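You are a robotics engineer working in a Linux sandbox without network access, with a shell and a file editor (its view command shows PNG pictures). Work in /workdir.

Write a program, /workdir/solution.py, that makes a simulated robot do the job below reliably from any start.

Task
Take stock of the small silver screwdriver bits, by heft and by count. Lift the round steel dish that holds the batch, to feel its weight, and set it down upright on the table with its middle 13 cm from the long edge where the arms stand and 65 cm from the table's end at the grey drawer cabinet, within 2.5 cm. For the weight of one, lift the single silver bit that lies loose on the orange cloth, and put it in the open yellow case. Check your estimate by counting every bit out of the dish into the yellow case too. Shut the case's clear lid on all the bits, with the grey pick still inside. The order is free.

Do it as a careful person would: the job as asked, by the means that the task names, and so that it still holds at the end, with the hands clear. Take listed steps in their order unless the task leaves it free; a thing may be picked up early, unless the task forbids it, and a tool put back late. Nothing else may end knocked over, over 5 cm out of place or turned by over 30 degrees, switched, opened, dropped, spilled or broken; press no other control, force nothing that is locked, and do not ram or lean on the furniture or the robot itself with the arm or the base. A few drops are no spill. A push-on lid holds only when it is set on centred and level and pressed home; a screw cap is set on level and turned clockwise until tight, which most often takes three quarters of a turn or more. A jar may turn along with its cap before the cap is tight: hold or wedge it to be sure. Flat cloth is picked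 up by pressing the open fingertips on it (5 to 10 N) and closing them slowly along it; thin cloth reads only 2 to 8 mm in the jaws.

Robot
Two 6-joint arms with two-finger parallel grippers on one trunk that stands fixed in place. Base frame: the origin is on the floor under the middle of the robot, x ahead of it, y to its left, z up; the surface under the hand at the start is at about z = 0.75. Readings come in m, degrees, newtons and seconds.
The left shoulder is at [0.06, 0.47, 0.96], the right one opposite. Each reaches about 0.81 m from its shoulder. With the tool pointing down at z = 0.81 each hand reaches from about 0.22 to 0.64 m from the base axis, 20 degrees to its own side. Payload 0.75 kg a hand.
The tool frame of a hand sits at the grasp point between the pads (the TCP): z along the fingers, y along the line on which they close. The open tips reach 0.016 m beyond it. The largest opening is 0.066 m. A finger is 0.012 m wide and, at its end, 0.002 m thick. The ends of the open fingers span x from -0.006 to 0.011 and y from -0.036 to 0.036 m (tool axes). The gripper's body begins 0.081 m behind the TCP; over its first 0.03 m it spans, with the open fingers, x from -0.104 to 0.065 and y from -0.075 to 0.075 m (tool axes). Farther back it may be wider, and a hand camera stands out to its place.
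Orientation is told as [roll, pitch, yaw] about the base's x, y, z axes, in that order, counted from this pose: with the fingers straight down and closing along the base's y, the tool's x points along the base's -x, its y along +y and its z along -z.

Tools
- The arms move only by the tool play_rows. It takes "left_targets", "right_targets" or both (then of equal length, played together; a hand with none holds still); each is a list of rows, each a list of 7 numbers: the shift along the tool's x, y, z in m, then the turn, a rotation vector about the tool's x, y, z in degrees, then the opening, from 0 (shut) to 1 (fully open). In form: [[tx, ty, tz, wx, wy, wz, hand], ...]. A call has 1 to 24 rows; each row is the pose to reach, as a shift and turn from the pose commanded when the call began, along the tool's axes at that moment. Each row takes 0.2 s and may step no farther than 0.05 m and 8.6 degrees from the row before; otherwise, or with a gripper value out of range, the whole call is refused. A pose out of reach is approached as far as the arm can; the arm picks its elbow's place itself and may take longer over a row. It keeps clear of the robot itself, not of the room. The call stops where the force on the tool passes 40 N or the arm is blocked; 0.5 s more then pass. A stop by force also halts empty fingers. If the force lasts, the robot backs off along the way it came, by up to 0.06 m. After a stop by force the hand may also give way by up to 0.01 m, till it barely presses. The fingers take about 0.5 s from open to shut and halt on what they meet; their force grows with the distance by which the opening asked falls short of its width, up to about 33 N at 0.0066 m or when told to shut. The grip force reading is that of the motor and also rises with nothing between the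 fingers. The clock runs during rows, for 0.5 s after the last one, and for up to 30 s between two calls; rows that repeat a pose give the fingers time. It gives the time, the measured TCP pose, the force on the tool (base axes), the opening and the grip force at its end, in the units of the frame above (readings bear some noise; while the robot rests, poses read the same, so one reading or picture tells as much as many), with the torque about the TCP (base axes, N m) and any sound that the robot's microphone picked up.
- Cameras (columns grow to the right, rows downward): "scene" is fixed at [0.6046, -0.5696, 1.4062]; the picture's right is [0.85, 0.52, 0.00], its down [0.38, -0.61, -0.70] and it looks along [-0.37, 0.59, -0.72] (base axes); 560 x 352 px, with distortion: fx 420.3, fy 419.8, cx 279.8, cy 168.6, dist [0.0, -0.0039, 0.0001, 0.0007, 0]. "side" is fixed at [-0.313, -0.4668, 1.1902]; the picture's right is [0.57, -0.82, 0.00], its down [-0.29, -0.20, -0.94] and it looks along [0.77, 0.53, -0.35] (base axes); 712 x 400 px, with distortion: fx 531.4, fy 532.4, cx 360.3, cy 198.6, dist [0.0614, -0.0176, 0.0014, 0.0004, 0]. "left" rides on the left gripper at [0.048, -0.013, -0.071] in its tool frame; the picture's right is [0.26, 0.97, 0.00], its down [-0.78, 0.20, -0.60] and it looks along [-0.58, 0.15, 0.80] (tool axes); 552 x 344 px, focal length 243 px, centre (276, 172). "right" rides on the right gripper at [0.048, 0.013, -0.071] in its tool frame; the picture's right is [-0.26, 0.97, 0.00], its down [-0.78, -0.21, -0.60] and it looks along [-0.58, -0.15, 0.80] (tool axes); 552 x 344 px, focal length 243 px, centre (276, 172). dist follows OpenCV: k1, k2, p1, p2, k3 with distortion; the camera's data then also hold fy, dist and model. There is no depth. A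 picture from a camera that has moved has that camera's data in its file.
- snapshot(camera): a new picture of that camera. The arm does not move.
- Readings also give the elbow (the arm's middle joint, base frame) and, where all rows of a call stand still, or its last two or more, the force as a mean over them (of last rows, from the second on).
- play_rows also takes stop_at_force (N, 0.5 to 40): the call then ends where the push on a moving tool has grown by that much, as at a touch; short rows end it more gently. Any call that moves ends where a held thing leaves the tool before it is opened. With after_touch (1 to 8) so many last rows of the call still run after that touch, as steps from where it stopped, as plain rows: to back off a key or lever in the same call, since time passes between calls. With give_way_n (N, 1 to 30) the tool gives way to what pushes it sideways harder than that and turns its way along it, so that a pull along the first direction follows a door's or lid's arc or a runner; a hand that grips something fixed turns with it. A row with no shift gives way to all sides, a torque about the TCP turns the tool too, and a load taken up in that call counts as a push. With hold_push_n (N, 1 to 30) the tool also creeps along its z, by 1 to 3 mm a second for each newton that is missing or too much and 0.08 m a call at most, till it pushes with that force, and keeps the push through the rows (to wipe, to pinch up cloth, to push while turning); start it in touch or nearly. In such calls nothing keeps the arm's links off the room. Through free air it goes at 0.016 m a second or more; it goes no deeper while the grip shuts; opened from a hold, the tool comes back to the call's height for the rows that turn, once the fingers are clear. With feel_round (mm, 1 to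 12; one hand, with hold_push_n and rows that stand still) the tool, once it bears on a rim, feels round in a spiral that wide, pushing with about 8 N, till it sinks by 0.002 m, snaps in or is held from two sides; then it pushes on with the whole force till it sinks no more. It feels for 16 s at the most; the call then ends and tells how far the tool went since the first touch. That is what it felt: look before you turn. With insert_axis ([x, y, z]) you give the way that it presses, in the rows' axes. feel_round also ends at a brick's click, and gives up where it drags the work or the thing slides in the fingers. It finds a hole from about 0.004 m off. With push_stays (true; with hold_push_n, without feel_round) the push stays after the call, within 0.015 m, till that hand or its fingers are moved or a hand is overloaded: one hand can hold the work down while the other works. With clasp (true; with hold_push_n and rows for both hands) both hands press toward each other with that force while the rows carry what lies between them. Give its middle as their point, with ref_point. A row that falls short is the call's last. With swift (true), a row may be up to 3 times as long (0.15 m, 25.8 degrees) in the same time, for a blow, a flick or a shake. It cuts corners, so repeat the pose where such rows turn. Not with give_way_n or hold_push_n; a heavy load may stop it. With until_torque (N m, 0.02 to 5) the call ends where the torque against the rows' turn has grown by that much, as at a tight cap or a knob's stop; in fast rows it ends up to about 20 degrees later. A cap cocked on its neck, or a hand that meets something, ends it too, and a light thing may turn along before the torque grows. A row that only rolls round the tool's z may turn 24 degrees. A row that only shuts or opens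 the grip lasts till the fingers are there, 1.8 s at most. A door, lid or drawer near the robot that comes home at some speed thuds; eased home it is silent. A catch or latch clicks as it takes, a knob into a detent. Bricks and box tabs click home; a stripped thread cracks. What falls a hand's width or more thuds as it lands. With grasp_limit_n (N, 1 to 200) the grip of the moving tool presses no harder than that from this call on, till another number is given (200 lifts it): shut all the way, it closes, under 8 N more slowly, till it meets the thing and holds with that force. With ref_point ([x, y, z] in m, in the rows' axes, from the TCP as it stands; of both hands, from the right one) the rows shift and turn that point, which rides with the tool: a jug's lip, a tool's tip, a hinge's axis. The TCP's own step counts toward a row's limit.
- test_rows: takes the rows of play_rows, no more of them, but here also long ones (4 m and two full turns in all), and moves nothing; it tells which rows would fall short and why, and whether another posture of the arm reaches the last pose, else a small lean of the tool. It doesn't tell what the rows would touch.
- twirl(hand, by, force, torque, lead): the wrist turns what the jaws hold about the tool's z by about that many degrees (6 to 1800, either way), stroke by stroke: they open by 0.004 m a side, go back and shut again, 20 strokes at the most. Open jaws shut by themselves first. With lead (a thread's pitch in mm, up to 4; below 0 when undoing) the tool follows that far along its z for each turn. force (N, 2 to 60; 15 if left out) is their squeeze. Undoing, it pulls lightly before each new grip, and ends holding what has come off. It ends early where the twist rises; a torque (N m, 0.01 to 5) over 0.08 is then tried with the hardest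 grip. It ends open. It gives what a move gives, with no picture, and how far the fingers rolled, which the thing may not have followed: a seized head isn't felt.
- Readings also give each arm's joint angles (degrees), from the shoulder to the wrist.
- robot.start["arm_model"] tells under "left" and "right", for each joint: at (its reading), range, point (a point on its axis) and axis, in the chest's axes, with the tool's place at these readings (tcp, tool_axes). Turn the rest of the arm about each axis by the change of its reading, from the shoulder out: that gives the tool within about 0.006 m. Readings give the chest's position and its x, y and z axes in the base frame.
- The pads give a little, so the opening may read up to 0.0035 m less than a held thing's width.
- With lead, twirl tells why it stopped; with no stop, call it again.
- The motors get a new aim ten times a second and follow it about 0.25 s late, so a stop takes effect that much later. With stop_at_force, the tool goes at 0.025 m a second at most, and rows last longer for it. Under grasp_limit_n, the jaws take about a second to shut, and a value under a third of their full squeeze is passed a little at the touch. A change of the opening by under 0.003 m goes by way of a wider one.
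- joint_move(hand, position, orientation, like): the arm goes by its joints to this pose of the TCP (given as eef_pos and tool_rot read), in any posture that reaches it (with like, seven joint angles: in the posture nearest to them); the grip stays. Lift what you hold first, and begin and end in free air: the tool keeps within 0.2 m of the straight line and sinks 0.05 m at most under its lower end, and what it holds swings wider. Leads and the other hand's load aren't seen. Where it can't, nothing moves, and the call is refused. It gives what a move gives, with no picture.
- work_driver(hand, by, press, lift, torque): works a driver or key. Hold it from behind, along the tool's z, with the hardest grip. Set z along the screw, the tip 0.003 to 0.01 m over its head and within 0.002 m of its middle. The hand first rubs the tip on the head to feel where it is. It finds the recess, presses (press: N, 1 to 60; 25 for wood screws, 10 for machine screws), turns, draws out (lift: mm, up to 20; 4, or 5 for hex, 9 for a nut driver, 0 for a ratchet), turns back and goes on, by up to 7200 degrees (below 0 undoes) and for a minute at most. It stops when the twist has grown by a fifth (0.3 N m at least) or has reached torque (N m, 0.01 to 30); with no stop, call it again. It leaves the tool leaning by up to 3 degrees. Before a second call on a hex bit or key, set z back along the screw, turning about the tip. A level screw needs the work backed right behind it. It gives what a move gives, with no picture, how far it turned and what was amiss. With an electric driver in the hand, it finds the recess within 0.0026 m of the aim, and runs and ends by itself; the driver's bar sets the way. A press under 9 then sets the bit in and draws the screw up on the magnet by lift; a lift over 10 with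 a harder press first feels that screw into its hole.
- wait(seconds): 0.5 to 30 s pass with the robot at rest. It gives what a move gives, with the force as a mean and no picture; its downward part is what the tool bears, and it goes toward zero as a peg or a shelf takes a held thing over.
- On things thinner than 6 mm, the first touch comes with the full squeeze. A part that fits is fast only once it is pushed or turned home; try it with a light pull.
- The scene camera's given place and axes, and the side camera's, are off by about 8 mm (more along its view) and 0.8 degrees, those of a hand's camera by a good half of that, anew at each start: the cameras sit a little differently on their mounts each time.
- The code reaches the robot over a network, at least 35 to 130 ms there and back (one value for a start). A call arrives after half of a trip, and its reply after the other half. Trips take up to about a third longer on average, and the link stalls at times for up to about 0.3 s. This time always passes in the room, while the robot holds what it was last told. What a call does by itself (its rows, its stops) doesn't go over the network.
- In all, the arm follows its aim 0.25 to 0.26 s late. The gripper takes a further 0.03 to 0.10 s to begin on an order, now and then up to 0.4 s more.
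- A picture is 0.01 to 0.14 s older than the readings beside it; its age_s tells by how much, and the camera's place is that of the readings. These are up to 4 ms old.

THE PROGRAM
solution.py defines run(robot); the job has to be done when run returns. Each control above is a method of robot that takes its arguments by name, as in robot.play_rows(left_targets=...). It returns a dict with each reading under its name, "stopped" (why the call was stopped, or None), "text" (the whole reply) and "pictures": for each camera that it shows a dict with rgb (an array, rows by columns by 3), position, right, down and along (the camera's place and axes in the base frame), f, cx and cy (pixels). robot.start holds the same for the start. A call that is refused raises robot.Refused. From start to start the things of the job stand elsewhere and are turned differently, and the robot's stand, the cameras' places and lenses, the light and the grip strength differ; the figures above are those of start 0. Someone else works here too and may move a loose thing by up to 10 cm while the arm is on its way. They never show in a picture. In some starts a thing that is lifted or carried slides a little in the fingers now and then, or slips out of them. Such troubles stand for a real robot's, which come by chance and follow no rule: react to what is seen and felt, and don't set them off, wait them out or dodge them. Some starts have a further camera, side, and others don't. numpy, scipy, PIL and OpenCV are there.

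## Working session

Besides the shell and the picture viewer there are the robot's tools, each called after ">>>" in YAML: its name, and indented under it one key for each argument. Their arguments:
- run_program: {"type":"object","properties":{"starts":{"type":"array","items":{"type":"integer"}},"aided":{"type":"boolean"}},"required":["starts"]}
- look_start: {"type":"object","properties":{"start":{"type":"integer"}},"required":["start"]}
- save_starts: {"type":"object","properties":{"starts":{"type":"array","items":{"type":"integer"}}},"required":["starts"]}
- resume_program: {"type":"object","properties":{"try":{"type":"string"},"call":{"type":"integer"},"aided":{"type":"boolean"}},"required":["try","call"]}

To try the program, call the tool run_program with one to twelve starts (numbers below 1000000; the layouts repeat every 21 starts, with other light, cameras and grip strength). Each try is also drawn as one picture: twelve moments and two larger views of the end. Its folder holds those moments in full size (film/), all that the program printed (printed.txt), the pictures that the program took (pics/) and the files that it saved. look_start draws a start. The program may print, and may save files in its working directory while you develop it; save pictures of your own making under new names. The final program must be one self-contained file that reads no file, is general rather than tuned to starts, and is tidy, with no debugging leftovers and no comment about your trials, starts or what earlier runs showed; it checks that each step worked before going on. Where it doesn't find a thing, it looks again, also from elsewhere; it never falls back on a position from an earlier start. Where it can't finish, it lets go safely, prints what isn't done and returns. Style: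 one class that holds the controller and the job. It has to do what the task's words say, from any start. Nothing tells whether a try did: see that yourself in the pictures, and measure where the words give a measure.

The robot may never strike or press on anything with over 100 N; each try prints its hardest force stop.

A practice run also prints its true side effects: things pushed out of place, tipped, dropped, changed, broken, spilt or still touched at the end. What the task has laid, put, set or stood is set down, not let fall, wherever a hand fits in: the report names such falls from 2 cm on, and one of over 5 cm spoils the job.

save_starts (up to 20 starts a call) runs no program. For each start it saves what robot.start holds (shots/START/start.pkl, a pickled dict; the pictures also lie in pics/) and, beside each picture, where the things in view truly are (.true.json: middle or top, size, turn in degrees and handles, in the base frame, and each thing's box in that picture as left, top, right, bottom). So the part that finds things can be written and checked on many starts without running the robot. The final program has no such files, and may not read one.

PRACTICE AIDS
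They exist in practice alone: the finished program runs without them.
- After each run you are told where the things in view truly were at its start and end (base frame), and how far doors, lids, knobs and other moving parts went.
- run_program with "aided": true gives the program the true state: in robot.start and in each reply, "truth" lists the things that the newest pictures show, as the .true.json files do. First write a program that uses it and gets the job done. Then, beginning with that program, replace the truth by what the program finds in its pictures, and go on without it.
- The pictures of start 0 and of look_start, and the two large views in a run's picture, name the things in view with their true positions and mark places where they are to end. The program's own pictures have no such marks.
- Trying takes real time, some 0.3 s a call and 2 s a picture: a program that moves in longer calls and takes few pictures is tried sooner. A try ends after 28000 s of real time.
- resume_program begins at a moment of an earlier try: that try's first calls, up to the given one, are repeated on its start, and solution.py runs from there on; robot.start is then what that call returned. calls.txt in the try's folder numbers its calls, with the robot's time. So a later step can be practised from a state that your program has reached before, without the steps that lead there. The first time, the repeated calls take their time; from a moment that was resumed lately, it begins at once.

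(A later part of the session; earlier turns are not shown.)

```bash
cd /workdir && cat src/b_core.py
```

```text
class Stocktaker:
    """Controller, eyes and job."""

    def __init__(self, robot):
        self.robot = robot
        self.reading = robot.start
        self.state = np.zeros(33)
        self.covariance = np.diag(np.r_[ARM_SIGMA, ARM_SIGMA, [0.3, 0.3, 0.1], LOOSE["case"], LOOSE["dish"]] ** 2)
        self.state[STATE["table"]] = 0.2, -0.6, 0.0  # only a point to start the search for the corner from
        self.seen = set()
        self.hinge_votes = 0.0
        self.busy = set(HANDS)  # hands that are not parked
        self.calibrated = set()  # hands that have seen a thing closely from several sides
        self.clicked = False  # the lid's latch has been heard
        self.stowed = []  # bits seen in the case, in its axes
        self.total = 1  # bits known of, the loose one included
        self.drops = []  # where bits left the fingers unasked
        self.misses = []  # where the fingers found no bit
        self.arms = {hand: self.make_arm(hand) for hand in HANDS}
        for hand in HANDS:
            self.take_readings(hand)

    # ------------------------------------------------------------------ kinematics

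    def make_arm(self, hand):
        start = self.robot.start
        model, picture = start["arm_model"][hand], start["pictures"][hand]
        chest = np.array(start["chest position"])
        axes = np.array(model["axis"])[JOINTS]
        position, tool = self.read_tool(hand)
        lens, lens_axes = self.read_camera(picture)
        return SimpleNamespace(
            zero=np.radians(model["at"])[JOINTS], limits=np.radians(model["range"])[JOINTS],
            points=np.array(model["point"])[JOINTS] + chest, axes=axes / np.linalg.norm(axes, axis=1)[:, None],
            tcp=np.array(model["tcp"]) + chest, tool=Rotation.from_matrix(np.array(model["tool_axes"]).T).as_matrix(),
            shoulder=np.array(model["point"][1]) + chest,
            mount=(tool.T @ (lens - position), tool.T @ lens_axes), mount_error=np.zeros(6),
            joints=None, command=(position, tool), slip=np.zeros(6), lag=SHOULDER_LAG.copy(), opening=FULL_GAP,
            taken_at=None)

    def read_tool(self, hand):
        axes = Rotation.from_euler("xyz", self.reading[hand + "_tool_rot"], degrees=True).as_matrix() @ DOWN
        return np.array(self.reading[hand + "_eef_pos"]), axes

    @staticmethod
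    def read_camera(picture):
        axes = np.column_stack([picture["right"], picture["down"], picture["along"]])
        return np.array(picture["position"]), Rotation.from_matrix(axes).as_matrix()

    def forward(self, hand, joints):
        """TCP, tool axes and Jacobian at these joint angles."""
        arm = self.arms[hand]
        rotation, shift, axes, points = np.eye(3), np.zeros(3), [], []
        for axis, point, angle in zip(arm.axes, arm.points, joints - arm.zero):
            axes.append(rotation @ axis)
            points.append(rotation @ point + shift)
            rotation = rotation @ turn(axis * angle)
            shift = points[-1] - rotation @ point
        tcp = rotation @ arm.tcp + shift
        return tcp, rotation @ arm.tool, np.vstack([np.cross(axes, tcp - points).T, np.transpose(axes)])

    def inverse(self, hand, tcp, tool, joints):
        """Joint angles near the given ones that put the tool there, or None."""
        for _ in range(40):
            now, axes, jacobian = self.forward(hand, joints)
            error = np.r_[tcp - now, turn_of(tool @ axes.T)]
            if np.abs(error).max() < 2e-6:
                return joints
            step = np.linalg.solve(jacobian.T @ jacobian + 1e-6 * np.eye(6), jacobian.T @ error)
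            joints = joints + step * min(1.0, 0.4 / np.abs(step).max())
        return None

    def true_tool(self, hand, joints, state=None):
        """Where the tool truly is when the motors read these angles."""
        errors = (self.state if state is None else state)[STATE[hand]]
        tcp, tool, _ = self.forward(hand, joints + errors[:6])
        tilt, shoulder = turn(errors[9:]), self.arms[hand].shoulder
        return shoulder + tilt @ (tcp - shoulder) + errors[6:9], tilt @ tool

    def joints_for(self, hand, pose, near=None):
        """Motor angles that truly put the fingertips at pose, or None."""
        arm, errors, tool = self.arms[hand], self.state[STATE[hand]], tool_axes(pose)
        if near is None:
            reach = pose[:2] - arm.shoulder[:2]
            bearing = np.arctan2(reach[1], reach[0])
            near = np.array([-SIDE[hand] * bearing, 0.5, 1.1, 0, 1.4, SIDE[hand] * (np.radians(pose[3]) - bearing)])
        tilt = turn(errors[9:])
        tcp = arm.shoulder + tilt.T @ (pose[:3] - tool @ TIP - errors[6:9] - arm.shoulder)
        joints = self.inverse(hand, tcp, tilt.T @ tool, near + errors[:6])
        return None if joints is None else joints - errors[:6]

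    def stretch(self, hand, pose):
        return np.linalg.norm(pose[:3] - WRIST_TO_TIP * tool_axes(pose)[:, 2] - self.arms[hand].shoulder)

    def reaches(self, hand, pose):
        if self.stretch(hand, pose) > STRETCH:
            return False
        joints, limits = self.joints_for(hand, pose), self.arms[hand].limits
        return joints is not None and (joints > limits[:, 0] + 0.06).all() and (joints < limits[:, 1] - 0.06).all()

    def pose(self, hand):
        """The true pose of the fingertips, with the yaw counted as the wrist has turned."""
        joints = self.arms[hand].joints
        tcp, tool = self.true_tool(hand, joints)
        angles = Rotation.from_matrix(tool @ DOWN).as_euler("ZXY", degrees=True)
        wound = np.degrees(SIDE[hand] * (joints[5] - joints[0]))
        angles[0] = wound + wrap(angles[0] - wound, 360)
        return np.r_[tcp + tool @ TIP, angles]

    # ------------------------------------------------------------------ motion

    def take_readings(self, hand):
        angles = np.radians(self.reading[hand + "_joint angles"])[JOINTS]
        joints = self.inverse(hand, *self.read_tool(hand), angles)
        self.arms[hand].joints = angles if joints is None else joints

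    def gap(self, hand):
        return self.reading[hand + "_finger_gap"]

    @staticmethod
    def expected_lag(arm):
        """Reading less command for each joint; arm.slip tells which way (-1 to 1) each joint last moved."""
        sinking = (arm.slip[1] + 1) / 2
        return (1 - sinking) * arm.lag[0] + sinking * arm.lag[1] - JOINT_DRAG * arm.slip

    def play(self, hand, commands, opening):
        """Play commanded tool poses; False if the robot stopped them."""
        arm = self.arms[hand]
        arm.opening = opening
        for first in range(0, len(commands), 24):
            part, (origin, axes) = commands[first:first + 24], arm.command
            rows = [np.r_[axes.T @ (tcp - origin), np.degrees(turn_of(axes.T @ tool)), opening / FULL_GAP].tolist()
                    for tcp, tool in part]
            self.reading = self.robot.play_rows(**{hand + "_targets": rows})
            self.take_readings(hand)
            stopped = self.reading["stopped"] or "out of reach" in self.reading["text"]
            arm.command = self.read_tool(hand) if stopped else part[-1]
            self.clicked |= "click" in str(self.reading.get("heard"))
            if arm.taken_at is not None and self.gap(hand) < EMPTY_GAP:
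                arm.taken_at = None
                raise Slipped
            if stopped:
                return False
        return True

    def grip(self, hand, opening):
        self.play(hand, [self.arms[hand].command], opening)

    def move(self, hand, *poses, opening=None, speed=0.15, rest=0, free=True):
        """Take the fingertips along straight lines through poses. A free move ends in the air.

        With the arm stretched out, friction alone can set off the force stop; the move then goes on more slowly."""
        for slowness in (1, 2, 4):
            track = [self.pose(hand)]
            for pose in poses:
                change = pose - track[-1]
                stretch = max(self.stretch(hand, pose), self.stretch(hand, track[-1]))
                step = 0.2 * min(speed, np.interp(stretch, (0.5, 0.58), (0.15, 0.075))) / slowness
                count = int(max(np.linalg.norm(change[:3]) / step, np.linalg.norm(change[3:]) * slowness / 7.0)) + 1
                track += list(np.linspace(track[-1], pose, count + 1)[1:])
            if self.follow(hand, track[1:], self.arms[hand].opening if opening is None else opening, rest, free):
                return
            apart = np.linalg.norm((track[:-1] - self.pose(hand)) * [1, 1, 1, 0.002, 0.002, 0.002], axis=1)
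            poses = track[apart.argmin() + 1:]
        raise GiveUp(f"the {hand} arm is blocked")

    def follow(self, hand, track, opening, rest, free):
        """Play one row for each pose, leading every joint by its friction; in free air, learn that friction."""
        arm = self.arms[hand]
        joints, commands = arm.joints, [arm.command]
        for last, pose in zip([self.pose(hand)] + track, track):
            target = self.joints_for(hand, pose, joints)
            if target is None:
                raise GiveUp("a pose is out of the arm's reach")
            arm.slip, joints = np.clip(arm.slip + (target - joints) / 0.0025, -1, 1), target
            commands += self.steps(commands[-1], self.forward(hand, joints - self.expected_lag(arm))[:2],
                                   min(np.linalg.norm((pose - last)[:3]) + 0.014, 0.048))
        done = self.play(hand, commands[1:] + commands[-1:] * rest, opening)
        commanded = self.inverse(hand, *arm.command, arm.joints)
        if done and free and commanded is not None:
            surprise = arm.joints - commanded - self.expected_lag(arm)
            arm.lag += np.outer([0.8 - 0.2 * arm.slip[1], 0.8 + 0.2 * arm.slip[1]], surprise)
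        return done

    @staticmethod
    def steps(start, end, longest):
        """Commands from start to end, none longer than that nor turning more than a row may."""
        shift, twist = end[0] - start[0], turn_of(end[1] @ start[1].T)
        count = int(max(np.linalg.norm(shift) / longest, np.degrees(np.linalg.norm(twist)) / 8.4)) + 1
        return [(start[0] + shift * k / count, turn(twist * k / count) @ start[1]) for k in range(1, count + 1)]

    # ------------------------------------------------------------------ pictures and calibration

    def picture(self, hand):
        return self.make_view(hand, self.robot.snapshot(camera=hand)["pictures"][hand])

    def look(self, hand, table=False):
        """Take a picture with that hand's camera and learn from it; under its lid the case has another outline."""
        view = self.picture(hand)
        self.learn(view, ["table"] * table + ["case"] * (not self.clicked) + ["dish"])
        return view

    def make_view(self, hand, picture):
        arm = self.arms[hand]
        lens, axes = self.read_camera(picture)
        tool = axes @ arm.mount[1].T
        joints = self.inverse(hand, lens - tool @ arm.mount[0], tool, arm.joints)
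        rgb = cv2.GaussianBlur(picture["rgb"].astype(np.float32) / 255, (0, 0), 0.6)
        return SimpleNamespace(hand=hand, rgb=rgb, f=picture["f"], centre=np.array([picture["cx"], picture["cy"]]),
                               joints=arm.joints if joints is None else joints, gap=self.gap(hand),
                               position=None, axes=None, clear=None, found={}, moved=set(), quality={})

    def on_tool(self, view, error=None):
        """The view's camera in the tool frame."""
        arm = self.arms[view.hand]
        error = arm.mount_error if error is None else error
        return SimpleNamespace(position=arm.mount[0] + error[:3], axes=turn(error[3:]) @ arm.mount[1],
                               f=view.f, centre=view.centre)

    def aim(self, view, state, own=np.zeros(6)):
        """Set the view's camera pose from a state of the filter and the picture's own small error."""
        tcp, tool = self.true_tool(view.hand, view.joints, state)
        camera = self.on_tool(view)
        view.position, view.axes = tcp + tool @ camera.position + own[:3], turn(own[3:]) @ tool @ camera.axes

    def find_fingers(self, views):
        """Fit the camera's seat on the hand to the outline of the open fingers."""
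        edges = finger_edges(FULL_GAP, -1) + finger_edges(FULL_GAP, 1)
        shares = np.linspace(0.15, 0.85, 8)
        points = np.array([start + share * run for start, run, _ in edges for share in shares])
        tangents = np.array([sense * run / np.linalg.norm(run) for _, run, sense in edges for _ in shares])
        shades = [-np.minimum(view.rgb[..., 0], 0.6) for view in views]
        camera = self.on_tool(views[0], np.zeros(6))
        normals = picture_normals(camera, points, tangents)[1]
        shifts = np.array(list(product(np.arange(-0.012, 0.0121, 0.001), repeat=3)))
        pixels = project(camera, points - shifts[:, None])[0]
        contrast = sum(sample(shade, pixels - 2 * normals) - sample(shade, pixels + 2 * normals) for shade in shades)
        error = np.r_[shifts[contrast.sum(1).argmax()], 0, 0, 0]
        sigma = np.r_[[0.004] * 3, np.radians([0.25] * 3)]
        for window in (4, 2):
            pixels = project(self.on_tool(views[0], error), points)[0]
            found = [find_edges(shade, pixels, normals, window) for shade in shades]

            def misfit(scaled):
                pixels = project(self.on_tool(views[0], scaled * sigma), points)[0]
                return np.concatenate([((pixels - edge) * normals).sum(1)[fall > 0.06] for edge, fall in found]
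                                      + [0.4 * scaled])

            error = least_squares(misfit, error / sigma, loss="soft_l1", f_scale=0.5).x * sigma
        self.arms[views[0].hand].mount_error = error

    def clear_of_fingers(self, view):
        """1 where the picture shows the room, 0 where it may show the hand's own fingers."""
        clear = np.ones(view.rgb.shape[:2], np.uint8)
        camera = self.on_tool(view)
        for side, corners in product((-1, 1), FINGER_HULLS):
            corners = (np.array(corners) / 1000 + [0, view.gap / 2, 0]) * [1, side, 1]
            cv2.fillConvexPoly(clear, cv2.convexHull(np.round(project(camera, corners)[0]).astype(np.int32)), 0)
        return cv2.erode(clear, np.ones((7, 7)), borderValue=0).astype(np.float32)

    @staticmethod
    def colours(view):
        """Masks of cloth, yellow and grey; hues are counted from the cloth's, as cameras have a colour cast."""
        hue, saturation, value = cv2.split(cv2.cvtColor(view.rgb, cv2.COLOR_RGB2HSV))
        hue = wrap(hue, 360)
        orange = (view.clear > 0) & (saturation > 0.6) & (value > 0.35) & (hue > 5) & (hue < 26)
        cast, light = (np.median(hue[orange]), np.median(value[orange])) if orange.sum() > 500 else (17.0, 0.8)
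        hue -= cast
        gloss = (saturation < 0.72) & (value > 0.85) & (hue < 20)
        cloth = (hue > -18) & ((hue < 6.5) | gloss) & (saturation > np.where(value > 0.85, 0.22, 0.55))
        yellow = (hue > 17) & (hue < 52) & (saturation > 0.4) & (value > 0.25) & ~cloth
        return {"cloth": cloth, "lit cloth": cloth & (value > 0.58 * light), "yellow": yellow,
                "grey": (saturation < 0.45) & ~cloth}

    @staticmethod
    def from_above(view, places, z, *images):
        """Which of the places on the level z the view shows, and each image as seen there."""
        pixels, depth = project(view, at_height(places, z))
        known = (sample(view.clear, pixels) > 0.99) & (depth > 0.02)
        known &= np.linalg.norm(places - view.position[:2], axis=-1) < 2.2 * (view.position[2] - z)
        return [known] + [sample(np.float32(image), pixels) * known for image in images]

    def spot_dish(self, view, masks):
        """A grey disc with cloth all round it."""
        places = grid(view.position, 0.45, 0.003)
        known, grey, cloth = self.from_above(view, places, DISH_RIM_Z, masks["grey"], masks["cloth"])
        radius = np.linalg.norm(grid((0, 0), 0.1, 0.003), axis=-1)
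        disc, band = radius < DISH_RADIUS, np.abs(radius - DISH_RADIUS + 0.008) < 0.008
        ring = np.abs(radius - DISH_RADIUS - 0.009) < 0.008
        inner, outer = correlate(known, band) / band.sum(), correlate(known, ring) / ring.sum()
        filled = correlate(grey, disc) / np.maximum(correlate(known, disc), 1)
        rim, around = correlate(grey, band) / band.sum(), correlate(cloth, ring) / ring.sum()
        score = np.where((filled > 0.7) & (np.minimum(inner, outer) > 0.36), 2 * (rim + around) - inner - outer, 0)
        best = peak_of(score)
        if score[best] > 0 and rim[best] > 0.7 * inner[best] and around[best] > 0.62 * outer[best]:
            return np.r_[places[best], 0.0]
        return None

    def spot_case(self, view, masks):
        """A yellow rectangle of the case's size with cloth round it."""
        places = grid(view.position, 0.45, 0.004)
        known, yellow, cloth = self.from_above(view, places, CASE_RIM_Z, masks["yellow"], masks["cloth"])
        radius = np.linalg.norm(grid((0, 0), 0.11, 0.004), axis=-1)
        rough = np.minimum(correlate(yellow, radius < 0.05), correlate(cloth, (radius > 0.07) & (radius < 0.11)))
        if rough.max() < 100:
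            return None
        places = grid(places[peak_of(rough)], 0.13, 0.002)
        known, yellow, cloth = self.from_above(view, places, CASE_RIM_Z, masks["yellow"], masks["cloth"])
        tries = []
        for yaw in np.radians(np.arange(-90, 90, 4)):
            beyond = (np.abs(to_local(np.array([0, 0, yaw]), grid((0, 0), 0.09, 0.002))) - CASE_HALF).max(-1)
            box, ring = beyond < 0, (beyond > 0) & (beyond < 0.012)
            score = correlate(yellow - cloth, box) + correlate(cloth - yellow, ring)
            tries.append((score.max(), yaw, peak_of(score), box, ring))
        _, yaw, best, box, ring = max(tries, key=lambda one: one[0])
        shown, filled = correlate(known, box)[best], correlate(yellow, box)[best]
        edged = correlate(cloth, ring)[best] > max(0.55 * correlate(known, ring)[best], 0.3 * ring.sum())
        return np.r_[places[best], yaw] if shown > 0.55 * box.sum() and filled > 0.55 * shown and edged else None

    def spot_table(self, view, masks, axis):
        """Points on the near edge (axis 0) or on the right end (axis 1) of the cloth and their normal, or None."""
        places = grid(view.position, 0.45, 0.003)
        known, cloth = self.from_above(view, places, TABLE_Z, masks["lit cloth"])
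        cloth = cv2.morphologyEx(np.uint8(cloth > 0.5), cv2.MORPH_OPEN, np.ones((5, 5))) > 0
        first = np.expand_dims(cloth.argmax(axis), axis)
        shown = (first > 5) & np.take_along_axis(known, np.maximum(first - 5, 0), axis)
        border = np.take_along_axis(places, first[..., None], axis)[shown]
        if len(border) < 40:
            return None
        normals = heading(axis * np.pi / 2 + np.radians(np.arange(-16, 16.1, 0.5)))
        levels = border @ normals
        support = (np.abs(levels[:, None] - levels[None]) < 0.003).sum(1)
        point, best = peak_of(support)
        beyond = known & (places @ normals[:, best] < levels[point, best] - 0.008)
        if support[point, best] < 40 or beyond.sum() < 300 or cloth[beyond].mean() > 0.04:
            return None
        return border[np.abs(levels[:, best] - levels[point, best]) < 0.003], normals[:, best]

    def match(self, view, thing, place, window, part=slice(None)):
        """Outline points of the thing (own axes), the edges found near them in the picture, and the normals."""
        red, green, blue = cv2.split(view.rgb)
        image = {"table": red - green, "case": green - blue, "dish": blue - red}[thing]
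        points, normals, z = outline(thing)
        points, normals = points[part], normals[part]
        world = at_height(to_world(place, points), z)
        tangents = at_height(to_world(place * [0, 0, 1], normals[:, ::-1] * [1, -1]), 0)
        pixels, normals = picture_normals(view, world, tangents)
        edges, fall = find_edges(image, pixels, normals, window)
        shown = (sample(view.clear, pixels) > 0.99)
        shown &= np.linalg.norm(world - view.position, axis=1) < 2.4 * (view.position[2] - z)
        good = shown & (fall > 0.03) & (sample(view.clear, edges) > 0.99)
        return SimpleNamespace(thing=thing, points=points[good], z=z, edges=edges[good], normals=normals[good],
                               shown=shown.sum())

    def misfit(self, view, matches, state):
        """Pixels between outlines and edges; the last six numbers of the state are the picture's own error."""
        self.aim(view, state, state[33:])
        return np.concatenate([((project(view, at_height(to_world(state[STATE[m.thing]], m.points), m.z))[0]
                                 - m.edges) * m.normals).sum(1) for m in matches])

    def solve(self, view, matches, prior, covariance, start, tolerances):
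        """Iterated Kalman update that heeds edges less the farther they lie beyond each tolerance in turn."""
        sigma = np.concatenate([np.full(len(m.points), 3.0 if m.thing == "table" else 1.6) for m in matches])
        information, state = np.linalg.inv(covariance), start
        for tolerance in tolerances:
            error = self.misfit(view, matches, state)
            jacobian = np.zeros((len(error), 39))
            for index in np.r_[STATE[view.hand], 24:39]:
                jacobian[:, index] = (self.misfit(view, matches, state + 1e-6 * np.eye(39)[index]) - error) / 1e-6
            weighted = jacobian.T / (sigma ** 2 * (1 + (error / tolerance) ** 2))
            total = information + weighted @ jacobian
            state = state + np.linalg.solve(total, information @ (prior - state) - weighted @ error)
        self.aim(view, state, state[33:])
        return state, np.linalg.inv(total)

    def update(self, view, matches, covariance, start, tolerances):
        state, covariance = self.solve(view, matches, np.r_[self.state, view.own], covariance, start, tolerances)
        self.state, view.own, view.covariance = state[:33], state[33:], covariance

    def learn(self, view, things):
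        """Find the things in the view; update their places and the arm's calibration."""
        view.clear = self.clear_of_fingers(view)
        view.own = np.zeros(6)
        view.covariance = np.diag(np.r_[np.zeros(33), VIEW_SIGMA ** 2])
        view.covariance[:33, :33] = self.covariance + np.diag(np.r_[ARM_SIGMA, ARM_SIGMA, np.zeros(9)] * 0.02) ** 2
        self.aim(view, self.state)
        view.masks = self.colours(view)
        for thing in things:
            if thing == "table":
                self.learn_table(view)
            elif self.learn_thing(view, thing):
                view.found[thing] = self.place(thing)
            self.aim(view, self.state, view.own)
        self.covariance = view.covariance[:33, :33]
        if "case" in view.found:
            self.vote_on_hinge(view)

    def learn_table(self, view):
        points, normals, _ = outline("table")
        for axis, name in enumerate(("edge", "end")):
            line = self.spot_table(view, view.masks, axis)
            if line is None:
                continue
            border, normal = line
            if name not in self.seen:
                self.state[24 + axis] += np.median(to_local(self.place("table"), border)[:, axis])
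            elif np.median(np.abs(to_local(self.place("table"), border)[:, axis])) > 0.06:
                continue
            corner = self.place("table")[:2]
            place = np.r_[corner + normal * ((border - corner) @ normal).mean(),
                          np.arctan2(normal[1], normal[0]) - axis * np.pi / 2]
            apart = np.abs(points[:, None, 1 - axis] - to_local(place, border)[:, 1 - axis]).min(1)
            match = self.match(view, "table", place, 5, (normals[:, axis] < 0) & (apart < 0.003))
            if len(match.points) >= 8:
                self.update(view, [match], view.covariance, np.r_[self.state, view.own], (100, 20, 5, 2, 1))
                self.seen.add(name)

    def learn_thing(self, view, thing):
        """Fit the thing's outline as if it might have been moved; hold it to its known place if it has not."""
        own, prior = STATE[thing], np.r_[self.state, view.own]
        spotted = (self.spot_case if thing == "case" else self.spot_dish)(view, view.masks)
        if spotted is None and thing not in self.seen:
            return False
        state, firm, loose = prior.copy(), view.covariance.copy(), view.covariance.copy()
        loose[own, own] += np.diag(LOOSE[thing]) ** 2
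        if spotted is not None:
            state[own] = np.r_[spotted[:2], prior[own][2] + wrap(spotted[2] - prior[own][2], np.pi)]
        wide = 4 + 0.004 * view.f / (view.position[2] - TABLE_Z)
        for window, tolerances in ((wide, (30, 8, 3)), (5, (2, 1)), (3, (2, 1))):
            match = self.match(view, thing, state[own], window)
            if len(match.points) < 25:
                return False
            state, covariance = self.solve(view, [match], prior, loose, state, tolerances)
        fitting = (np.abs(self.misfit(view, [match], state)) < 1.5).sum()
        view.quality[thing] = (spotted is not None, int(fitting), int(match.shown))
        if fitting < max(25, (0.75 if spotted is None else 0.6) * match.shown):
            return False
        slack = np.diag(0.004 * np.array(LOOSE[thing])) ** 2
        shift = state[own] - prior[own]
        moved = shift @ np.linalg.solve(firm[own, own] + covariance[own, own] + 4 * slack, shift) > 14
        if moved and thing == "case":
            self.hinge_votes = min(self.hinge_votes, 0.5)
        firm[own, own] += slack
        self.update(view, [match], loose if moved or thing not in self.seen else firm, state, (2, 1, 1))
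        view.quality[thing] += (bool(moved),)
        if moved:
            view.moved.add(thing)
        self.seen.add(thing)
        return True

    def place(self, thing):
        return self.state[STATE[thing]].copy()

    def vote_on_hinge(self, view):
        """The ribs in the case tell which long side bears the hinge."""
        strength = []
        for sense in (1, -1):
            ridges = []
            for start, end in sense * np.array(CASE_RIBS):
                across = (end - start)[::-1] / np.linalg.norm(end - start)
                strip = np.linspace(start, end, 30)[:, None] + np.arange(-0.004, 0.0041, 0.0005)[:, None] * across
                known, green = self.from_above(view, to_world(self.place("case"), strip), CASE_RIM_Z - 0.002,
                                               view.rgb[..., 1])
                green = green[known.all(1)]
                if len(green) > 8:
                    ridges.append(np.median(2 * green[:, 4:-4] - green[:, :-8] - green[:, 8:], axis=0).max())
            strength.append(np.mean(ridges) if ridges else np.nan)
        self.hinge_votes += np.nan_to_num((strength[0] - strength[1]) / (np.abs(strength).sum() + 0.05))
        if self.hinge_votes < 0:
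            self.hinge_votes *= -1
            self.state[STATE["case"]][2] = wrap(self.place("case")[2] + np.pi, 2 * np.pi)
```

```bash
cd /workdir && cat src/c_bits.py; cat dev/wrap.py; cat mk.sh
```

```text
    # ------------------------------------------------------------------ finding bits

    def bit_marks(self, view, places, ground):
        """Where the view shows the places, and how much each stands out from its surroundings.

        On steel a bit differs in brightness; elsewhere it lacks colour, unlike both a shadow and a gleam.
        A cord on the cloth lacks colour too, but is dark and runs on."""
        z = LEVEL[ground] + BIT_WIDTH / 2
        pixels = project(view, at_height(places, z))[0]
        known = self.from_above(view, places, z)[0]
        red, green, blue = (sample(channel, pixels) for channel in cv2.split(view.rgb))
        if ground == "dish":
            contrast = np.abs(green - surroundings(green)) / (surroundings(green) + 0.2)
            return known, known * contrast / (contrast + 0.1)
        chroma, saturation = red - blue, (red - blue) / (red + 0.02)
        left = np.maximum(chroma / (surroundings(chroma) + 0.01), saturation / (surroundings(saturation) + 0.01))
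        marks = known * np.clip(1 - left, 0, 1) * (surroundings(saturation) > 0.3)
        if ground == "cloth":
            dark = green < 0.9 * surroundings(green, 41)
            marks *= ~dark & (cv2.blur(marks * dark, (41, 41)) < 0.05)
        return known, marks

    def bits_in_dish(self, views):
        """Bits on the dish's floor, from views of it as it now stands."""
        offsets = grid((0, 0), 0.07, BIT_RASTER)
        radius = np.linalg.norm(offsets, axis=-1)
        known, marks = np.sum([self.bit_marks(view, offsets + view.found["dish"][:2], "dish") for view in views], 0)
        marks, rings = marks / np.maximum(known, 1), np.round(radius / BIT_RASTER)
        for ring in np.unique(rings[(known > 0) & (radius > DISH_FLOOR_RADIUS - 0.012)]):
            marks[rings == ring] -= np.median(marks[(rings == ring) & (known > 0)])
        marks = np.maximum(marks, 0) * (radius < DISH_FLOOR_RADIUS)
        return bars(offsets + self.place("dish")[:2], marks, radius < DISH_FLOOR_RADIUS - 0.003, 0.09)

    def bits_in_case(self, views):
        """Bits in the case, in its own axes, from views of it as it now stands."""
        offsets = grid((0, 0), 0.085, BIT_RASTER)
        known, marks = np.sum([self.bit_marks(view, to_world(view.found["case"], offsets), "case") for view in views], 0)
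        marks *= offsets[..., 0] < CASE_HALF[0] - 0.003
        return bars(offsets, marks / np.maximum(known, 1), (np.abs(offsets) < CASE_HALF - 0.003).all(-1), 0.27)

    def bits_on_cloth(self, view, centre, half, least):
        """Bits that lie on the cloth within half of centre."""
        places = grid(centre, half + BIT_LENGTH, BIT_RASTER)
        known, cloth = self.from_above(view, places, TABLE_Z, view.masks["cloth"] | view.masks["yellow"])
        allowed = known & (cv2.blur(cloth, (25, 25)) > 0.6 * cv2.blur(np.float32(known), (25, 25)))
        allowed &= (np.abs(places - centre[:2]) < half).all(-1) & (to_local(self.place("table"), places) > 0.008).all(-1)
        allowed &= (np.abs(to_local(self.place("case"), places) - [0.01, 0]) > CASE_HALF + [0.01, 0]).any(-1)
        return bars(places, self.bit_marks(view, places, "cloth")[1], allowed, least)


# ---- development recorder ----
import pickle, time, traceback, sys, builtins
np.set_printoptions(suppress=True, linewidth=200, precision=4)
class Recorder:
    def __init__(self, robot):
        self._robot = robot; self.start = robot.start; self.Refused = robot.Refused
        self.log = [('start', {}, robot.start, '')]; self.views = []
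    def __getattr__(self, name):
        def call(**kw):
            r = getattr(self._robot, name)(**kw); self.log.append((name, kw, r, stack())); return r
        return call
def stack():
    f = sys._getframe(); out = []
    while f:
        n = f.f_code.co_name
        if hasattr(Stocktaker, n) and n not in ('work', 'attempt', 'play', 'move', 'follow', 'picture', 'look', 'learn'): out.append(n)
        f = f.f_back
    return '/'.join(out[::-1])
def run(robot):
    f = open('out.txt', 'w'); P = lambda *a: builtins.print(*a, file=f, flush=True)
    R = Recorder(robot); C = Stocktaker; mm = lambda v: (np.array(v) * 1e3).round(1).tolist()
    def hook(name, after):
        orig = getattr(C, name)
        def w(self, *a, **k):
            r = orig(self, *a, **k); after(self, r, a, k); return r
        setattr(C, name, w)
    def truth(n): return [t for t in [l for l in R.log if l[0] in ('snapshot', 'start')][-1][2].get('truth', []) if n in t['name']]
    def on_learn(J, r, a, k):
        v = a[0]; s = ''
        for t, n in (('case', 'yellow'), ('dish', 'steel parts')):
            if t in v.found:
                s += f' {t} {mm(v.found[t][:2])}' + (' %.1f' % np.degrees(v.found[t][2]) if t == 'case' else '') + ' MOVED' * (t in v.moved)
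                if truth(n): s += f' T{mm(truth(n)[0]["centre"][:2])}'
        P(len(R.log) - 1, stack(), v.hand[0], 'LOOK', s, getattr(v, 'quality', ''), ('table', mm(J.place('table')[:2]), round(float(np.degrees(J.place('table')[2])), 1), sorted(J.seen)) if 'table' in a[1] else '')
        d = {k: x for k, x in vars(v).items() if k not in ('rgb', 'masks', 'covariance', 'clear')}
        d.update(index=len(R.log) - 1, tag=stack(), all={t: J.place(t) for t in ('case', 'dish', 'table')}, mount=J.arms[v.hand].mount, mount_error=J.arms[v.hand].mount_error)
        R.views.append(d)
    def on_move(J, r, a, k):
        h = a[0]; e = J.pose(h) - a[-1]
        P(len(R.log) - 1, stack(), h[0], 't', J.reading['time_s'], 'to', mm(a[-1][:3]), np.round(a[-1][3:]).tolist(), 'err', mm(e[:3]), 'gap', J.gap(h), 'Fz', J.reading[h + '_wrist_force'][2], J.reading.get('heard') or '')
    def on_bits(J, r, a, k): P('   BITS', stack(), [(*mm(b[:2]), round(np.degrees(b[2])), round(float(b[3]), 2)) for b in r[:6]], 'T', [mm(t['centre']) for t in truth('driver bit')])
    hook('learn', on_learn); hook('move', on_move)
    for n in ('bits_in_dish', 'bits_in_case', 'bits_on_cloth'): hook(n, on_bits)
    hook('take', lambda J, r, a, k: P('   TAKE', r, J.gap(a[0])))
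    def on_play(J, r, a, k):
        if not r: P('   STOP', len(R.log) - 1, J.reading['stopped'], J.reading['text'][-200:].replace(chr(10), ' '))
    hook('play', on_play)
    lg = C.let_go
    def let_go(self):
        if sys.exc_info()[1]: P('   GIVEUP', traceback.format_exc()[-900:]); builtins.print('giveup:', sys.exc_info()[1])
        lg(self)
    C.let_go = let_go
    si = Slipped.__init__
    def slipped(self): P('   SLIPPED', len(R.log) - 1, R.log[-1][2]['stopped'], R.log[-1][2].get('heard')); builtins.print('slipped at', len(R.log) - 1, stack()); si(self)
    Slipped.__init__ = slipped
    try:
        C(R).work()
    except Exception:
        traceback.print_exc()
    finally:
        pickle.dump(R.log, open('log.pkl', 'wb')); pickle.dump(R.views, open('views.pkl', 'wb'))
#!/bin/bash
cd /workdir
if [ "$1" = final ]; then cat src/*.py > solution.py; else cat src/*.py dev/wrap.py > solution.py; fi
python3 -c "import ast;ast.parse(open('/workdir/solution.py').read())" && wc -l solution.py
```

```bash
cd /workdir && cat src/d_job.py
```

```text
    # ------------------------------------------------------------------ finding a way

    def bearing(self, hand, point):
        x, y = point[:2] - self.arms[hand].shoulder[:2]
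        return np.degrees(np.arctan2(y, x))

    def distance(self, hand, *points):
        return max(np.linalg.norm(point[:2] - self.arms[hand].shoulder[:2]) for point in points)

    def hand_for(self, *points):
        """The hand that has to reach least far."""
        return min(HANDS, key=lambda hand: self.distance(hand, *points))

    def eye_for(self, point):
        """The hand that is out already, if it can look at the point."""
        return next((hand for hand in self.busy if self.distance(hand, point) < 0.69), self.hand_for(point))

    def leaned(self, hand, pose, roll_only=False):
        """The pose, with the fingers leaned away from the shoulder as far as it takes to ease the arm."""
        ahead, aside = heading(np.radians(self.bearing(hand, pose) - pose[3]))
        step = np.r_[0, 0, 0, 0, (np.sign(aside), 0) if roll_only else (aside, -ahead)]
        return next((option for option in pose + np.arange(40)[:, None] * step if
                     self.stretch(hand, option) <= min(EASY_STRETCH + 0.002 * np.hypot(*option[4:]), STRETCH)), pose)

    def raised(self, hand, pose, z):
        return self.leaned(hand, pose + UP * max(z - pose[2], 0))

    def over_case(self, hand, u, v, z, roll_only=False):
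        case = self.place("case")
        return self.leaned(hand, np.r_[to_world(case, [u, v]), z, np.degrees(case[2]), 0, 0], roll_only)

    def room(self, points, dish=None):
        """How far points keep from the robot's plate, the case, its open lid and, if dish is 1, the outside of
        the dish's wall or, if it is -1, its inside."""
        z = points[:, 2]
        u, v = to_local(self.place("case"), points[:, :2]).T
        beyond = [(points[:, 0] - PLATE_X, z - PLATE_Z),
                  (np.abs(u) - CASE_HALF[0], np.abs(v) - CASE_HALF[1], z - CASE_RIM_Z - LID_DEPTH * self.clicked)]
        if not self.clicked:
            beyond.append((np.abs(u - 0.064) - 0.028, np.abs(v) - CASE_HALF[1], z - 0.821))
        if dish:
            wall = DISH_RADIUS - (DISH_RIM_Z - z) * np.tan(np.radians(DISH_SLANT))
            beyond.append((dish * (np.linalg.norm(points[:, :2] - self.place("dish")[:2], axis=1) - wall),
                           z - DISH_RIM_Z))
        return min(np.max(sides, axis=0).min() for sides in beyond)

    def travel(self, hand, goal, opening=None):
        """Go to a pose on the lowest level that clears everything, with the other hand out of the way."""
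        for other in self.busy - {hand}:
            self.park(other)
        self.busy.add(hand)
        gap = self.arms[hand].opening if opening is None else opening
        for level in TRAVEL_LEVELS:
            first, last = self.raised(hand, self.pose(hand), level), self.raised(hand, goal, level)
            count = max(np.linalg.norm((last - first)[:3]) / 0.029, np.linalg.norm((last - first)[3:]) / 6.8)
            route = [self.leaned(hand, pose) for pose in np.linspace(first, last, int(count) + 2)]
            if min(self.room(hand_points(pose, gap), dish=1) for pose in route) > 0.005:
                break
        self.move(hand, *route, goal, opening=gap, rest=1)

    def park(self, hand):
        self.busy.discard(hand)
        self.move(hand, self.raised(hand, self.pose(hand), TRAVEL_LEVELS[-1]))
        self.move(hand, PARKED[hand], opening=FULL_GAP, rest=1)

    # ------------------------------------------------------------------ looking round

    def survey(self):
        """Find the table's corner, the case and the dish."""
        first = {hand: self.make_view(hand, self.robot.start["pictures"][hand]) for hand in HANDS}
        for hand in reversed(HANDS):
            self.park(hand)
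        for hand in HANDS:
            view = self.picture(hand)
            self.find_fingers([first[hand], view])
            self.learn(view, ["table"])
            self.learn(first[hand], ["case", "dish"])
        for done, (x, y, pitch) in enumerate(LOOKOUTS):
            if done >= 2 and self.seen >= {"edge", "end", "case", "dish"}:
                break
            hand = self.hand_for(np.array([x, y]))
            self.travel(hand, self.leaned(hand, np.array([x, y, 0.99, 0, 0, pitch])))
            self.look(hand, table=True)
        for thing in {"case", "dish"} - self.seen:
            self.find(thing, np.array([0.39, 0.0]))

    def look_at(self, hand, point, swing, z):
        """A view of a point on the table from a little before it, swung round it by so many degrees."""
        yaw = self.bearing(hand, point) + swing
        self.travel(hand, self.leaned(hand, np.r_[point[:2] - 0.07 * heading(np.radians(yaw)), z, yaw, 0, 0]), FULL_GAP)
        return self.look(hand)

    def spots_round(self, point):
        """Places on the table to look at, nearest to the point first."""
        spots = [np.array(spot) for spot in product((0.28, 0.39, 0.5), np.arange(-0.42, 0.43, 0.12))]
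        return sorted(spots, key=lambda spot: np.linalg.norm(spot - point[:2]))

    def find(self, thing, near):
        for spot in self.spots_round(near):
            if thing in self.look_at(self.eye_for(spot), spot, 0, 0.93).found:
                return
        raise GiveUp(f"the {thing} is nowhere to be seen")

    def inspect(self, hand, thing):
        """Three close views of the thing as it now stands, from different sides; they also calibrate the arm."""
        views = []
        sense = np.sign(self.pose(hand)[3] - self.bearing(hand, self.place(thing))) or 1.0
        for swing, z in 2 * [(45, 0.865), (0, 0.85), (-45, 0.845), (-22, 0.87), (22, 0.85)]:
            view = self.look_at(hand, self.place(thing), sense * swing, z)
            if thing in view.found:
                views = [view] + views * (thing not in view.moved)
            elif not views:
                self.find(thing, self.place(thing))
            if len(views) == 3:
                self.calibrated.add(hand)
                return views
        raise GiveUp(f"the {thing} cannot be made out")

    # ------------------------------------------------------------------ holding and weighing

    def load(self, hand):
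        return -self.reading.get(hand + "_mean force", self.reading[hand + "_wrist_force"])[2]

    def weigh(self, hand):
        """The load on the hand; the mean of rising and sinking cancels most of the joints' friction."""
        pose, loads = self.pose(hand), []
        for stop in (pose + 0.012 * UP, pose):
            self.move(hand, stop, speed=0.05, rest=4)
            loads.append(self.load(hand))
        return np.mean(loads)

    def touch_down(self, hand, pose):
        """Sink towards a pose that lies on the ground, in small steps, till the fingertips are felt to bear."""
        self.move(hand, pose + 0.009 * UP, speed=0.05, rest=3)
        in_the_air = self.load(hand)
        for height in (0.001, -0.0005, -0.002, -0.0035):
            self.move(hand, pose + height * UP, speed=0.025, rest=3, free=False)
            if self.load(hand) < in_the_air - 2.0:
                return

    def take(self, hand, widest):
        """Shut the fingers; True if they hold something no wider than that."""
        self.grip(hand, 0.0)
        if EMPTY_GAP < self.gap(hand) < widest:
            self.arms[hand].taken_at = self.pose(hand)[2]
        return self.arms[hand].taken_at is not None

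    def release(self, hand, opening):
        self.arms[hand].taken_at = None
        self.grip(hand, opening)

    def let_go(self):
        """Set down what a hand still holds, and take both hands away."""
        for hand in list(self.busy):
            arm, pose = self.arms[hand], self.pose(hand)
            if arm.taken_at is not None:
                level, arm.taken_at = arm.taken_at, None
                self.move(hand, pose + UP * (level - pose[2]), speed=0.04, free=False)
                self.release(hand, PICK_GAP)
            self.park(hand)

    # ------------------------------------------------------------------ the bits

    def pick_pose(self, hand, bit, ground):
        """Fingertips on the ground on either side of the bit, shifted across it where a wall is near; or None."""
        bearing, across, options = self.bearing(hand, bit), heading(bit[2] + np.pi / 2), []
        for half_turn, shift in product((0, -180, 180), (0, 0.002, -0.002, 0.004, -0.004, 0.0055, -0.0055)):
            swing = wrap(np.degrees(bit[2]) - bearing, 180) + half_turn
            pose = self.leaned(hand, np.r_[bit[:2] + shift * across, LEVEL[ground], bearing + swing, 0, 0])
            room = self.room(hand_points(pose + 0.002 * UP, PICK_GAP), dish=-1 if ground == "dish" else 1)
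            if room > -0.006 and self.reaches(hand, pose):
                options.append((min(room, 0.003) - 0.3 * abs(shift) - 1e-5 * abs(swing), pose))
        return max(options, key=lambda option: option[0])[1] if options else None

    def hover(self, hand, pose):
        """A view from as low over the pose as the open fingers have room for."""
        for z in pose[2] + np.arange(0.04, 0.1, 0.01):
            if self.room(hand_points(self.raised(hand, pose, z), FULL_GAP), dish=1) > 0.005:
                break
        self.travel(hand, self.raised(hand, pose, z), FULL_GAP)
        return self.look(hand)

    def line_up(self, hand, bit, ground, views):
        """Hover over a bit and look again; the pose to take it in, or None. The views showed it in the dish."""
        for _ in range(3):
            pose = self.pick_pose(hand, bit, ground)
            if pose is None:
                return None
            view = self.hover(hand, pose)
            if ground == "cloth":
                bits = self.bits_on_cloth(view, bit, 0.04, 0.17)
            else:
                bits = [] if "dish" in view.moved else self.bits_in_dish(views + [view] * ("dish" in view.found))
            if not bits:
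                return None
            last, bit = bit, min(bits, key=lambda other: np.linalg.norm(other[:2] - bit[:2]))
            if np.linalg.norm(bit[:2] - last[:2]) < 0.012 and abs(wrap(bit[2] - last[2], np.pi)) < 0.3:
                return self.pick_pose(hand, bit, ground)
        return None

    def pick(self, hand, bit, ground, views):
        """Take a bit and lift it; False if the fingers did not get it."""
        pose = self.line_up(hand, bit, ground, views)
        if pose is None:
            return False
        weigh = ground == "cloth" and not self.stowed
        tare = self.weigh(hand) if weigh else 0.0
        self.grip(hand, PICK_GAP)
        self.touch_down(hand, pose)
        held = self.take(hand, 0.0045 if ground == "cloth" else 0.009)
        if not held:
            self.release(hand, 0.012)
        self.move(hand, self.raised(hand, pose, TRAVEL_LEVELS[0]), speed=0.06)
        if held and weigh:
            print(f"One bit weighs {self.weigh(hand) - tare:.1f} N; the joints tell no finer than about 1 N.")
        return held

    def put_in_case(self, hand):
        """Lay the held bit in a free place of the case."""
        slot = max(CASE_SLOTS, key=lambda slot: min([1] + [np.abs(to_local(bit, slot) / [0.016, 0.005]).max()
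                                                           for bit in self.stowed]))
        for z in (0.8, 0.79, 0.79, 0.84, 0.79, 0.87, 0.79):
            self.travel(hand, self.over_case(hand, *slot, z))
            view = self.look(hand)
            if z < 0.8 and "case" in view.found and "case" not in view.moved:
                break
        else:
            raise GiveUp("the case is not under the hand")
        self.move(hand, self.over_case(hand, *slot, CASE_FLOOR_Z + 0.012), speed=0.05, rest=1)
        self.move(hand, self.over_case(hand, *slot, CASE_FLOOR_Z + 0.001), speed=0.03, rest=1, free=False)
        self.release(hand, self.gap(hand) + 0.006)
        self.move(hand, self.over_case(hand, *slot, TRAVEL_LEVELS[0]), speed=0.06)

    def ferry(self, hand, bit, ground, views=None):
        """Take one bit to the case and count what lies there afterwards; False if no bit was lifted."""
        if hand not in self.calibrated:
            self.inspect(hand, "case")
        try:
            if not self.pick(hand, bit, ground, views):
                self.misses.append(bit[:2])
                return False
            self.put_in_case(hand)
        except Slipped:
            self.drops.append(self.pose(hand)[:2])
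        self.stowed = self.bits_in_case(self.inspect(hand, "case"))
        return True

    def untried(self, bits):
        """The bits, less those that the fingers have missed too often for how clearly they show."""
        return [bit for bit in bits
                if sum(np.linalg.norm(bit[:2] - miss) < 0.008 for miss in self.misses) < bit[3] / 0.06]

    def fetch_from_cloth(self, near, looks):
        """Search the cloth round a point and ferry the first bit that is found; faint ones count in a second round."""
        for sense, least in ((1, 0.26), (-1, 0.17)):
            for done, spot in enumerate(self.spots_round(near)[:looks]):
                view = self.look_at(self.eye_for(spot), spot, sense * 25 * (-1) ** done, 0.87)
                for bit in self.untried(self.bits_on_cloth(view, spot, 0.14, least))[:2]:
                    if self.ferry(self.hand_for(bit, self.place("case")), bit, "cloth"):
                        return True
        return False

    def stow_loose_bit(self):
        self.inspect(self.hand_for(self.place("case")), "case")
        for looks in (6, 6, 6, 24, 6):
            self.fetch_from_cloth(self.drops.pop() if self.drops else self.place("case"), looks)
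            if self.stowed:
                self.drops.clear()
                return
        raise GiveUp("it was not found or not held")

    def count_out(self):
        """Ferry bits till the dish is seen empty, then gather those that were dropped or are missed."""
        for _ in range(30):
            hand = self.hand_for(self.place("dish"), self.place("case"))
            views = self.inspect(hand, "dish")
            bits = self.untried(self.bits_in_dish(views))
            self.total = max(self.total, len(self.stowed) + sum(bit[3] > 0.2 for bit in bits))
            if bits:
                self.ferry(hand, bits[0], "dish", views)
            elif self.drops:
                self.fetch_from_cloth(self.drops.pop(), 4)
            elif len(self.stowed) >= self.total or not self.fetch_from_cloth(self.place("case"), 12):
                print(f"By count the batch was {len(self.stowed) - 1} bits; with the loose one, {len(self.stowed)} "
                      f"are seen in the case, of {self.total} seen before.")
                return
        raise GiveUp("the dish does not get empty")

    # ------------------------------------------------------------------ the dish

    def goal(self):
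        if not self.seen >= {"edge", "end"}:
            raise GiveUp("the table's corner was not seen")
        return to_world(self.place("table"), GOAL_ON_TABLE)

    def plan_carry(self, target):
        """Hand, side of the rim and free spot that bring the dish nearest to the target."""
        centre = self.place("dish")[:2]
        for spot in np.linspace(target, centre, int(np.linalg.norm(target - centre) / 0.01) + 2):
            if self.room(dish_points(spot, 0)) < 0 and np.linalg.norm(spot - centre) > 0.001:
                continue
            for hand in sorted(HANDS, key=lambda hand: self.distance(hand, centre, spot)):
                for azimuth in SIDE[hand] * np.array([112, 127, 97, 142, 82, 157, 67]):
                    poses = [rim_pose(hand, place, azimuth, RIM_DEPTH, lift)
                             for place in (centre, spot) for lift in (0, HEFT_LIFT)]
                    if all(self.reaches(hand, pose) and self.room(hand_points(pose, RIM_GAP)) > 0.003 for pose in poses):
                        return hand, azimuth, spot
        raise GiveUp("no hand can take the dish")

    def dish_route(self, start, end):
        """Waypoints that lead the dish past the front of the case, and the lift that clears what is in the way."""
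        route = np.linspace(start, end, int(np.linalg.norm(end - start) / 0.015) + 2)
        for point in route[1:-1]:
            while point[0] > PLATE_X + DISH_RADIUS + 0.008 and self.room(dish_points(point, 0)) < 0.005:
                point[0] -= 0.004
        clear = min(self.room(dish_points(point, CARRY_LIFT - 0.015)) for point in route) > 0
        return route, CARRY_LIFT if clear else 0.1

    def carry_dish(self, target, weigh=False):
        """Take the dish by its wall and set it down at or towards the target; False if it was not held throughout."""
        hand, azimuth, spot = self.plan_carry(target)
        if hand not in self.calibrated:
            self.inspect(hand, "dish")
            return False

        def at(depth, lift=0.0, centre=None):
            return rim_pose(hand, self.place("dish")[:2] if centre is None else centre, azimuth, depth, lift)

        for depth in (-0.09, -0.03):
            self.travel(hand, self.leaned(hand, at(depth)), FULL_GAP)
            view = self.look(hand)
            if "dish" not in view.found or "dish" in view.moved:
                return False
        tare = self.weigh(hand) if weigh else 0.0
        self.move(hand, at(-0.01), opening=RIM_GAP, speed=0.05)
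        self.move(hand, at(RIM_DEPTH), speed=0.05, rest=1)
        held = self.take(hand, 0.008)
        try:
            if held:
                route, lift = self.dish_route(self.place("dish")[:2], spot)
                self.move(hand, at(RIM_DEPTH, CARRY_LIFT), speed=0.05)
                if weigh:
                    self.move(hand, at(RIM_DEPTH, HEFT_LIFT), speed=0.05)
                    print(f"The dish with its batch weighs about {self.weigh(hand) - tare:.1f} N.")
                self.move(hand, *[at(RIM_DEPTH, lift, point) for point in route], speed=0.08)
                self.move(hand, at(RIM_DEPTH, 0.018, spot), speed=0.04, free=False)
                self.move(hand, at(RIM_DEPTH, -0.002, spot), speed=0.03, rest=1, free=False)
        except Slipped:
            held = False
        self.release(hand, 0.025)
        pose = self.pose(hand)
        self.state[STATE["dish"]][:2] += pose[:2] - at(RIM_DEPTH)[:2]
        self.covariance[STATE["dish"], STATE["dish"]] += np.diag([0.01, 0.01, 0]) ** 2
        self.move(hand, pose + at(-0.04) - at(RIM_DEPTH), speed=0.06)
        return held

    def heft_dish(self):
        """Lift the dish with its batch; it goes to its goal now unless it is handier for counting where it stands."""
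        for _ in range(7):
            dish, case = self.place("dish")[:2], self.place("case")
            targets = [dish, self.goal()] if self.seen >= {"edge", "end"} else [dish]
            target = min(targets, key=lambda spot: self.distance(self.hand_for(spot, case), spot, case))
            if self.carry_dish(target, weigh=True):
                return
            self.inspect(self.eye_for(self.place("dish")), "dish")
        raise GiveUp("the dish could not be held")

    def place_dish(self):
        for _ in range(8):
            self.inspect(self.eye_for(self.place("dish")), "dish")
            if np.linalg.norm(self.place("dish")[:2] - self.goal()) < GOAL_SLACK:
                return
            self.carry_dish(self.goal())
        raise GiveUp("the dish does not come to its place")

    # ------------------------------------------------------------------ the lid

    def shut_lid(self):
        """Sweep the lid over with the shut fingers and press on it till the latch clicks."""
        for _ in range(4):
            hand = self.hand_for(self.place("case"))
            self.inspect(hand, "case")

            def at(u, z):
                return self.over_case(hand, u, 0, z, roll_only=True)

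            self.travel(hand, at(-0.02, 0.86))
            if "case" in self.look(hand).moved:
                continue
            self.travel(hand, at(0.115, 0.86), 0.0)
            self.move(hand, at(0.115, 0.767), speed=0.06)
            angles = [131, 125, 120, 115, 110, 105, 100, 92, 85, 72, 60, 45, 30, 16, 3]
            self.move(hand, *[at(*lid_push(angle)) for angle in angles], at(-0.018, 0.776), speed=0.05, free=False)
            for z in (0.768, 0.764, 0.76):
                if not self.clicked:
                    self.move(hand, at(-0.018, z), speed=0.03, rest=1, free=False)
            self.move(hand, at(-0.025, TRAVEL_LEVELS[0]), speed=0.06)
            if self.clicked:
                return
        raise GiveUp("its latch did not click")

    # ------------------------------------------------------------------ the job

    def attempt(self, step, name):
        """Do a step, once more if it fails; True if it worked."""
        for last in (False, True):
            try:
                step()
                return True
            except (GiveUp, self.robot.Refused) as reason:
                if last:
                    print(f"Not done: {name} ({reason}).")
                self.let_go()
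        return False

    def work(self):
        if not self.attempt(self.survey, "the whole job"):
            return
        loose = self.attempt(self.stow_loose_bit, "putting the loose bit in the case")
        self.attempt(self.heft_dish, "hefting the dish")
        if self.attempt(self.count_out, "counting the bits into the case") and loose:
            self.attempt(self.shut_lid, "shutting the lid")
        else:
            print("Not done: shutting the lid (bits are still out).")
        self.attempt(self.place_dish, "setting the dish in its place")
        self.let_go()


def run(robot):
    Stocktaker(robot).work()
```

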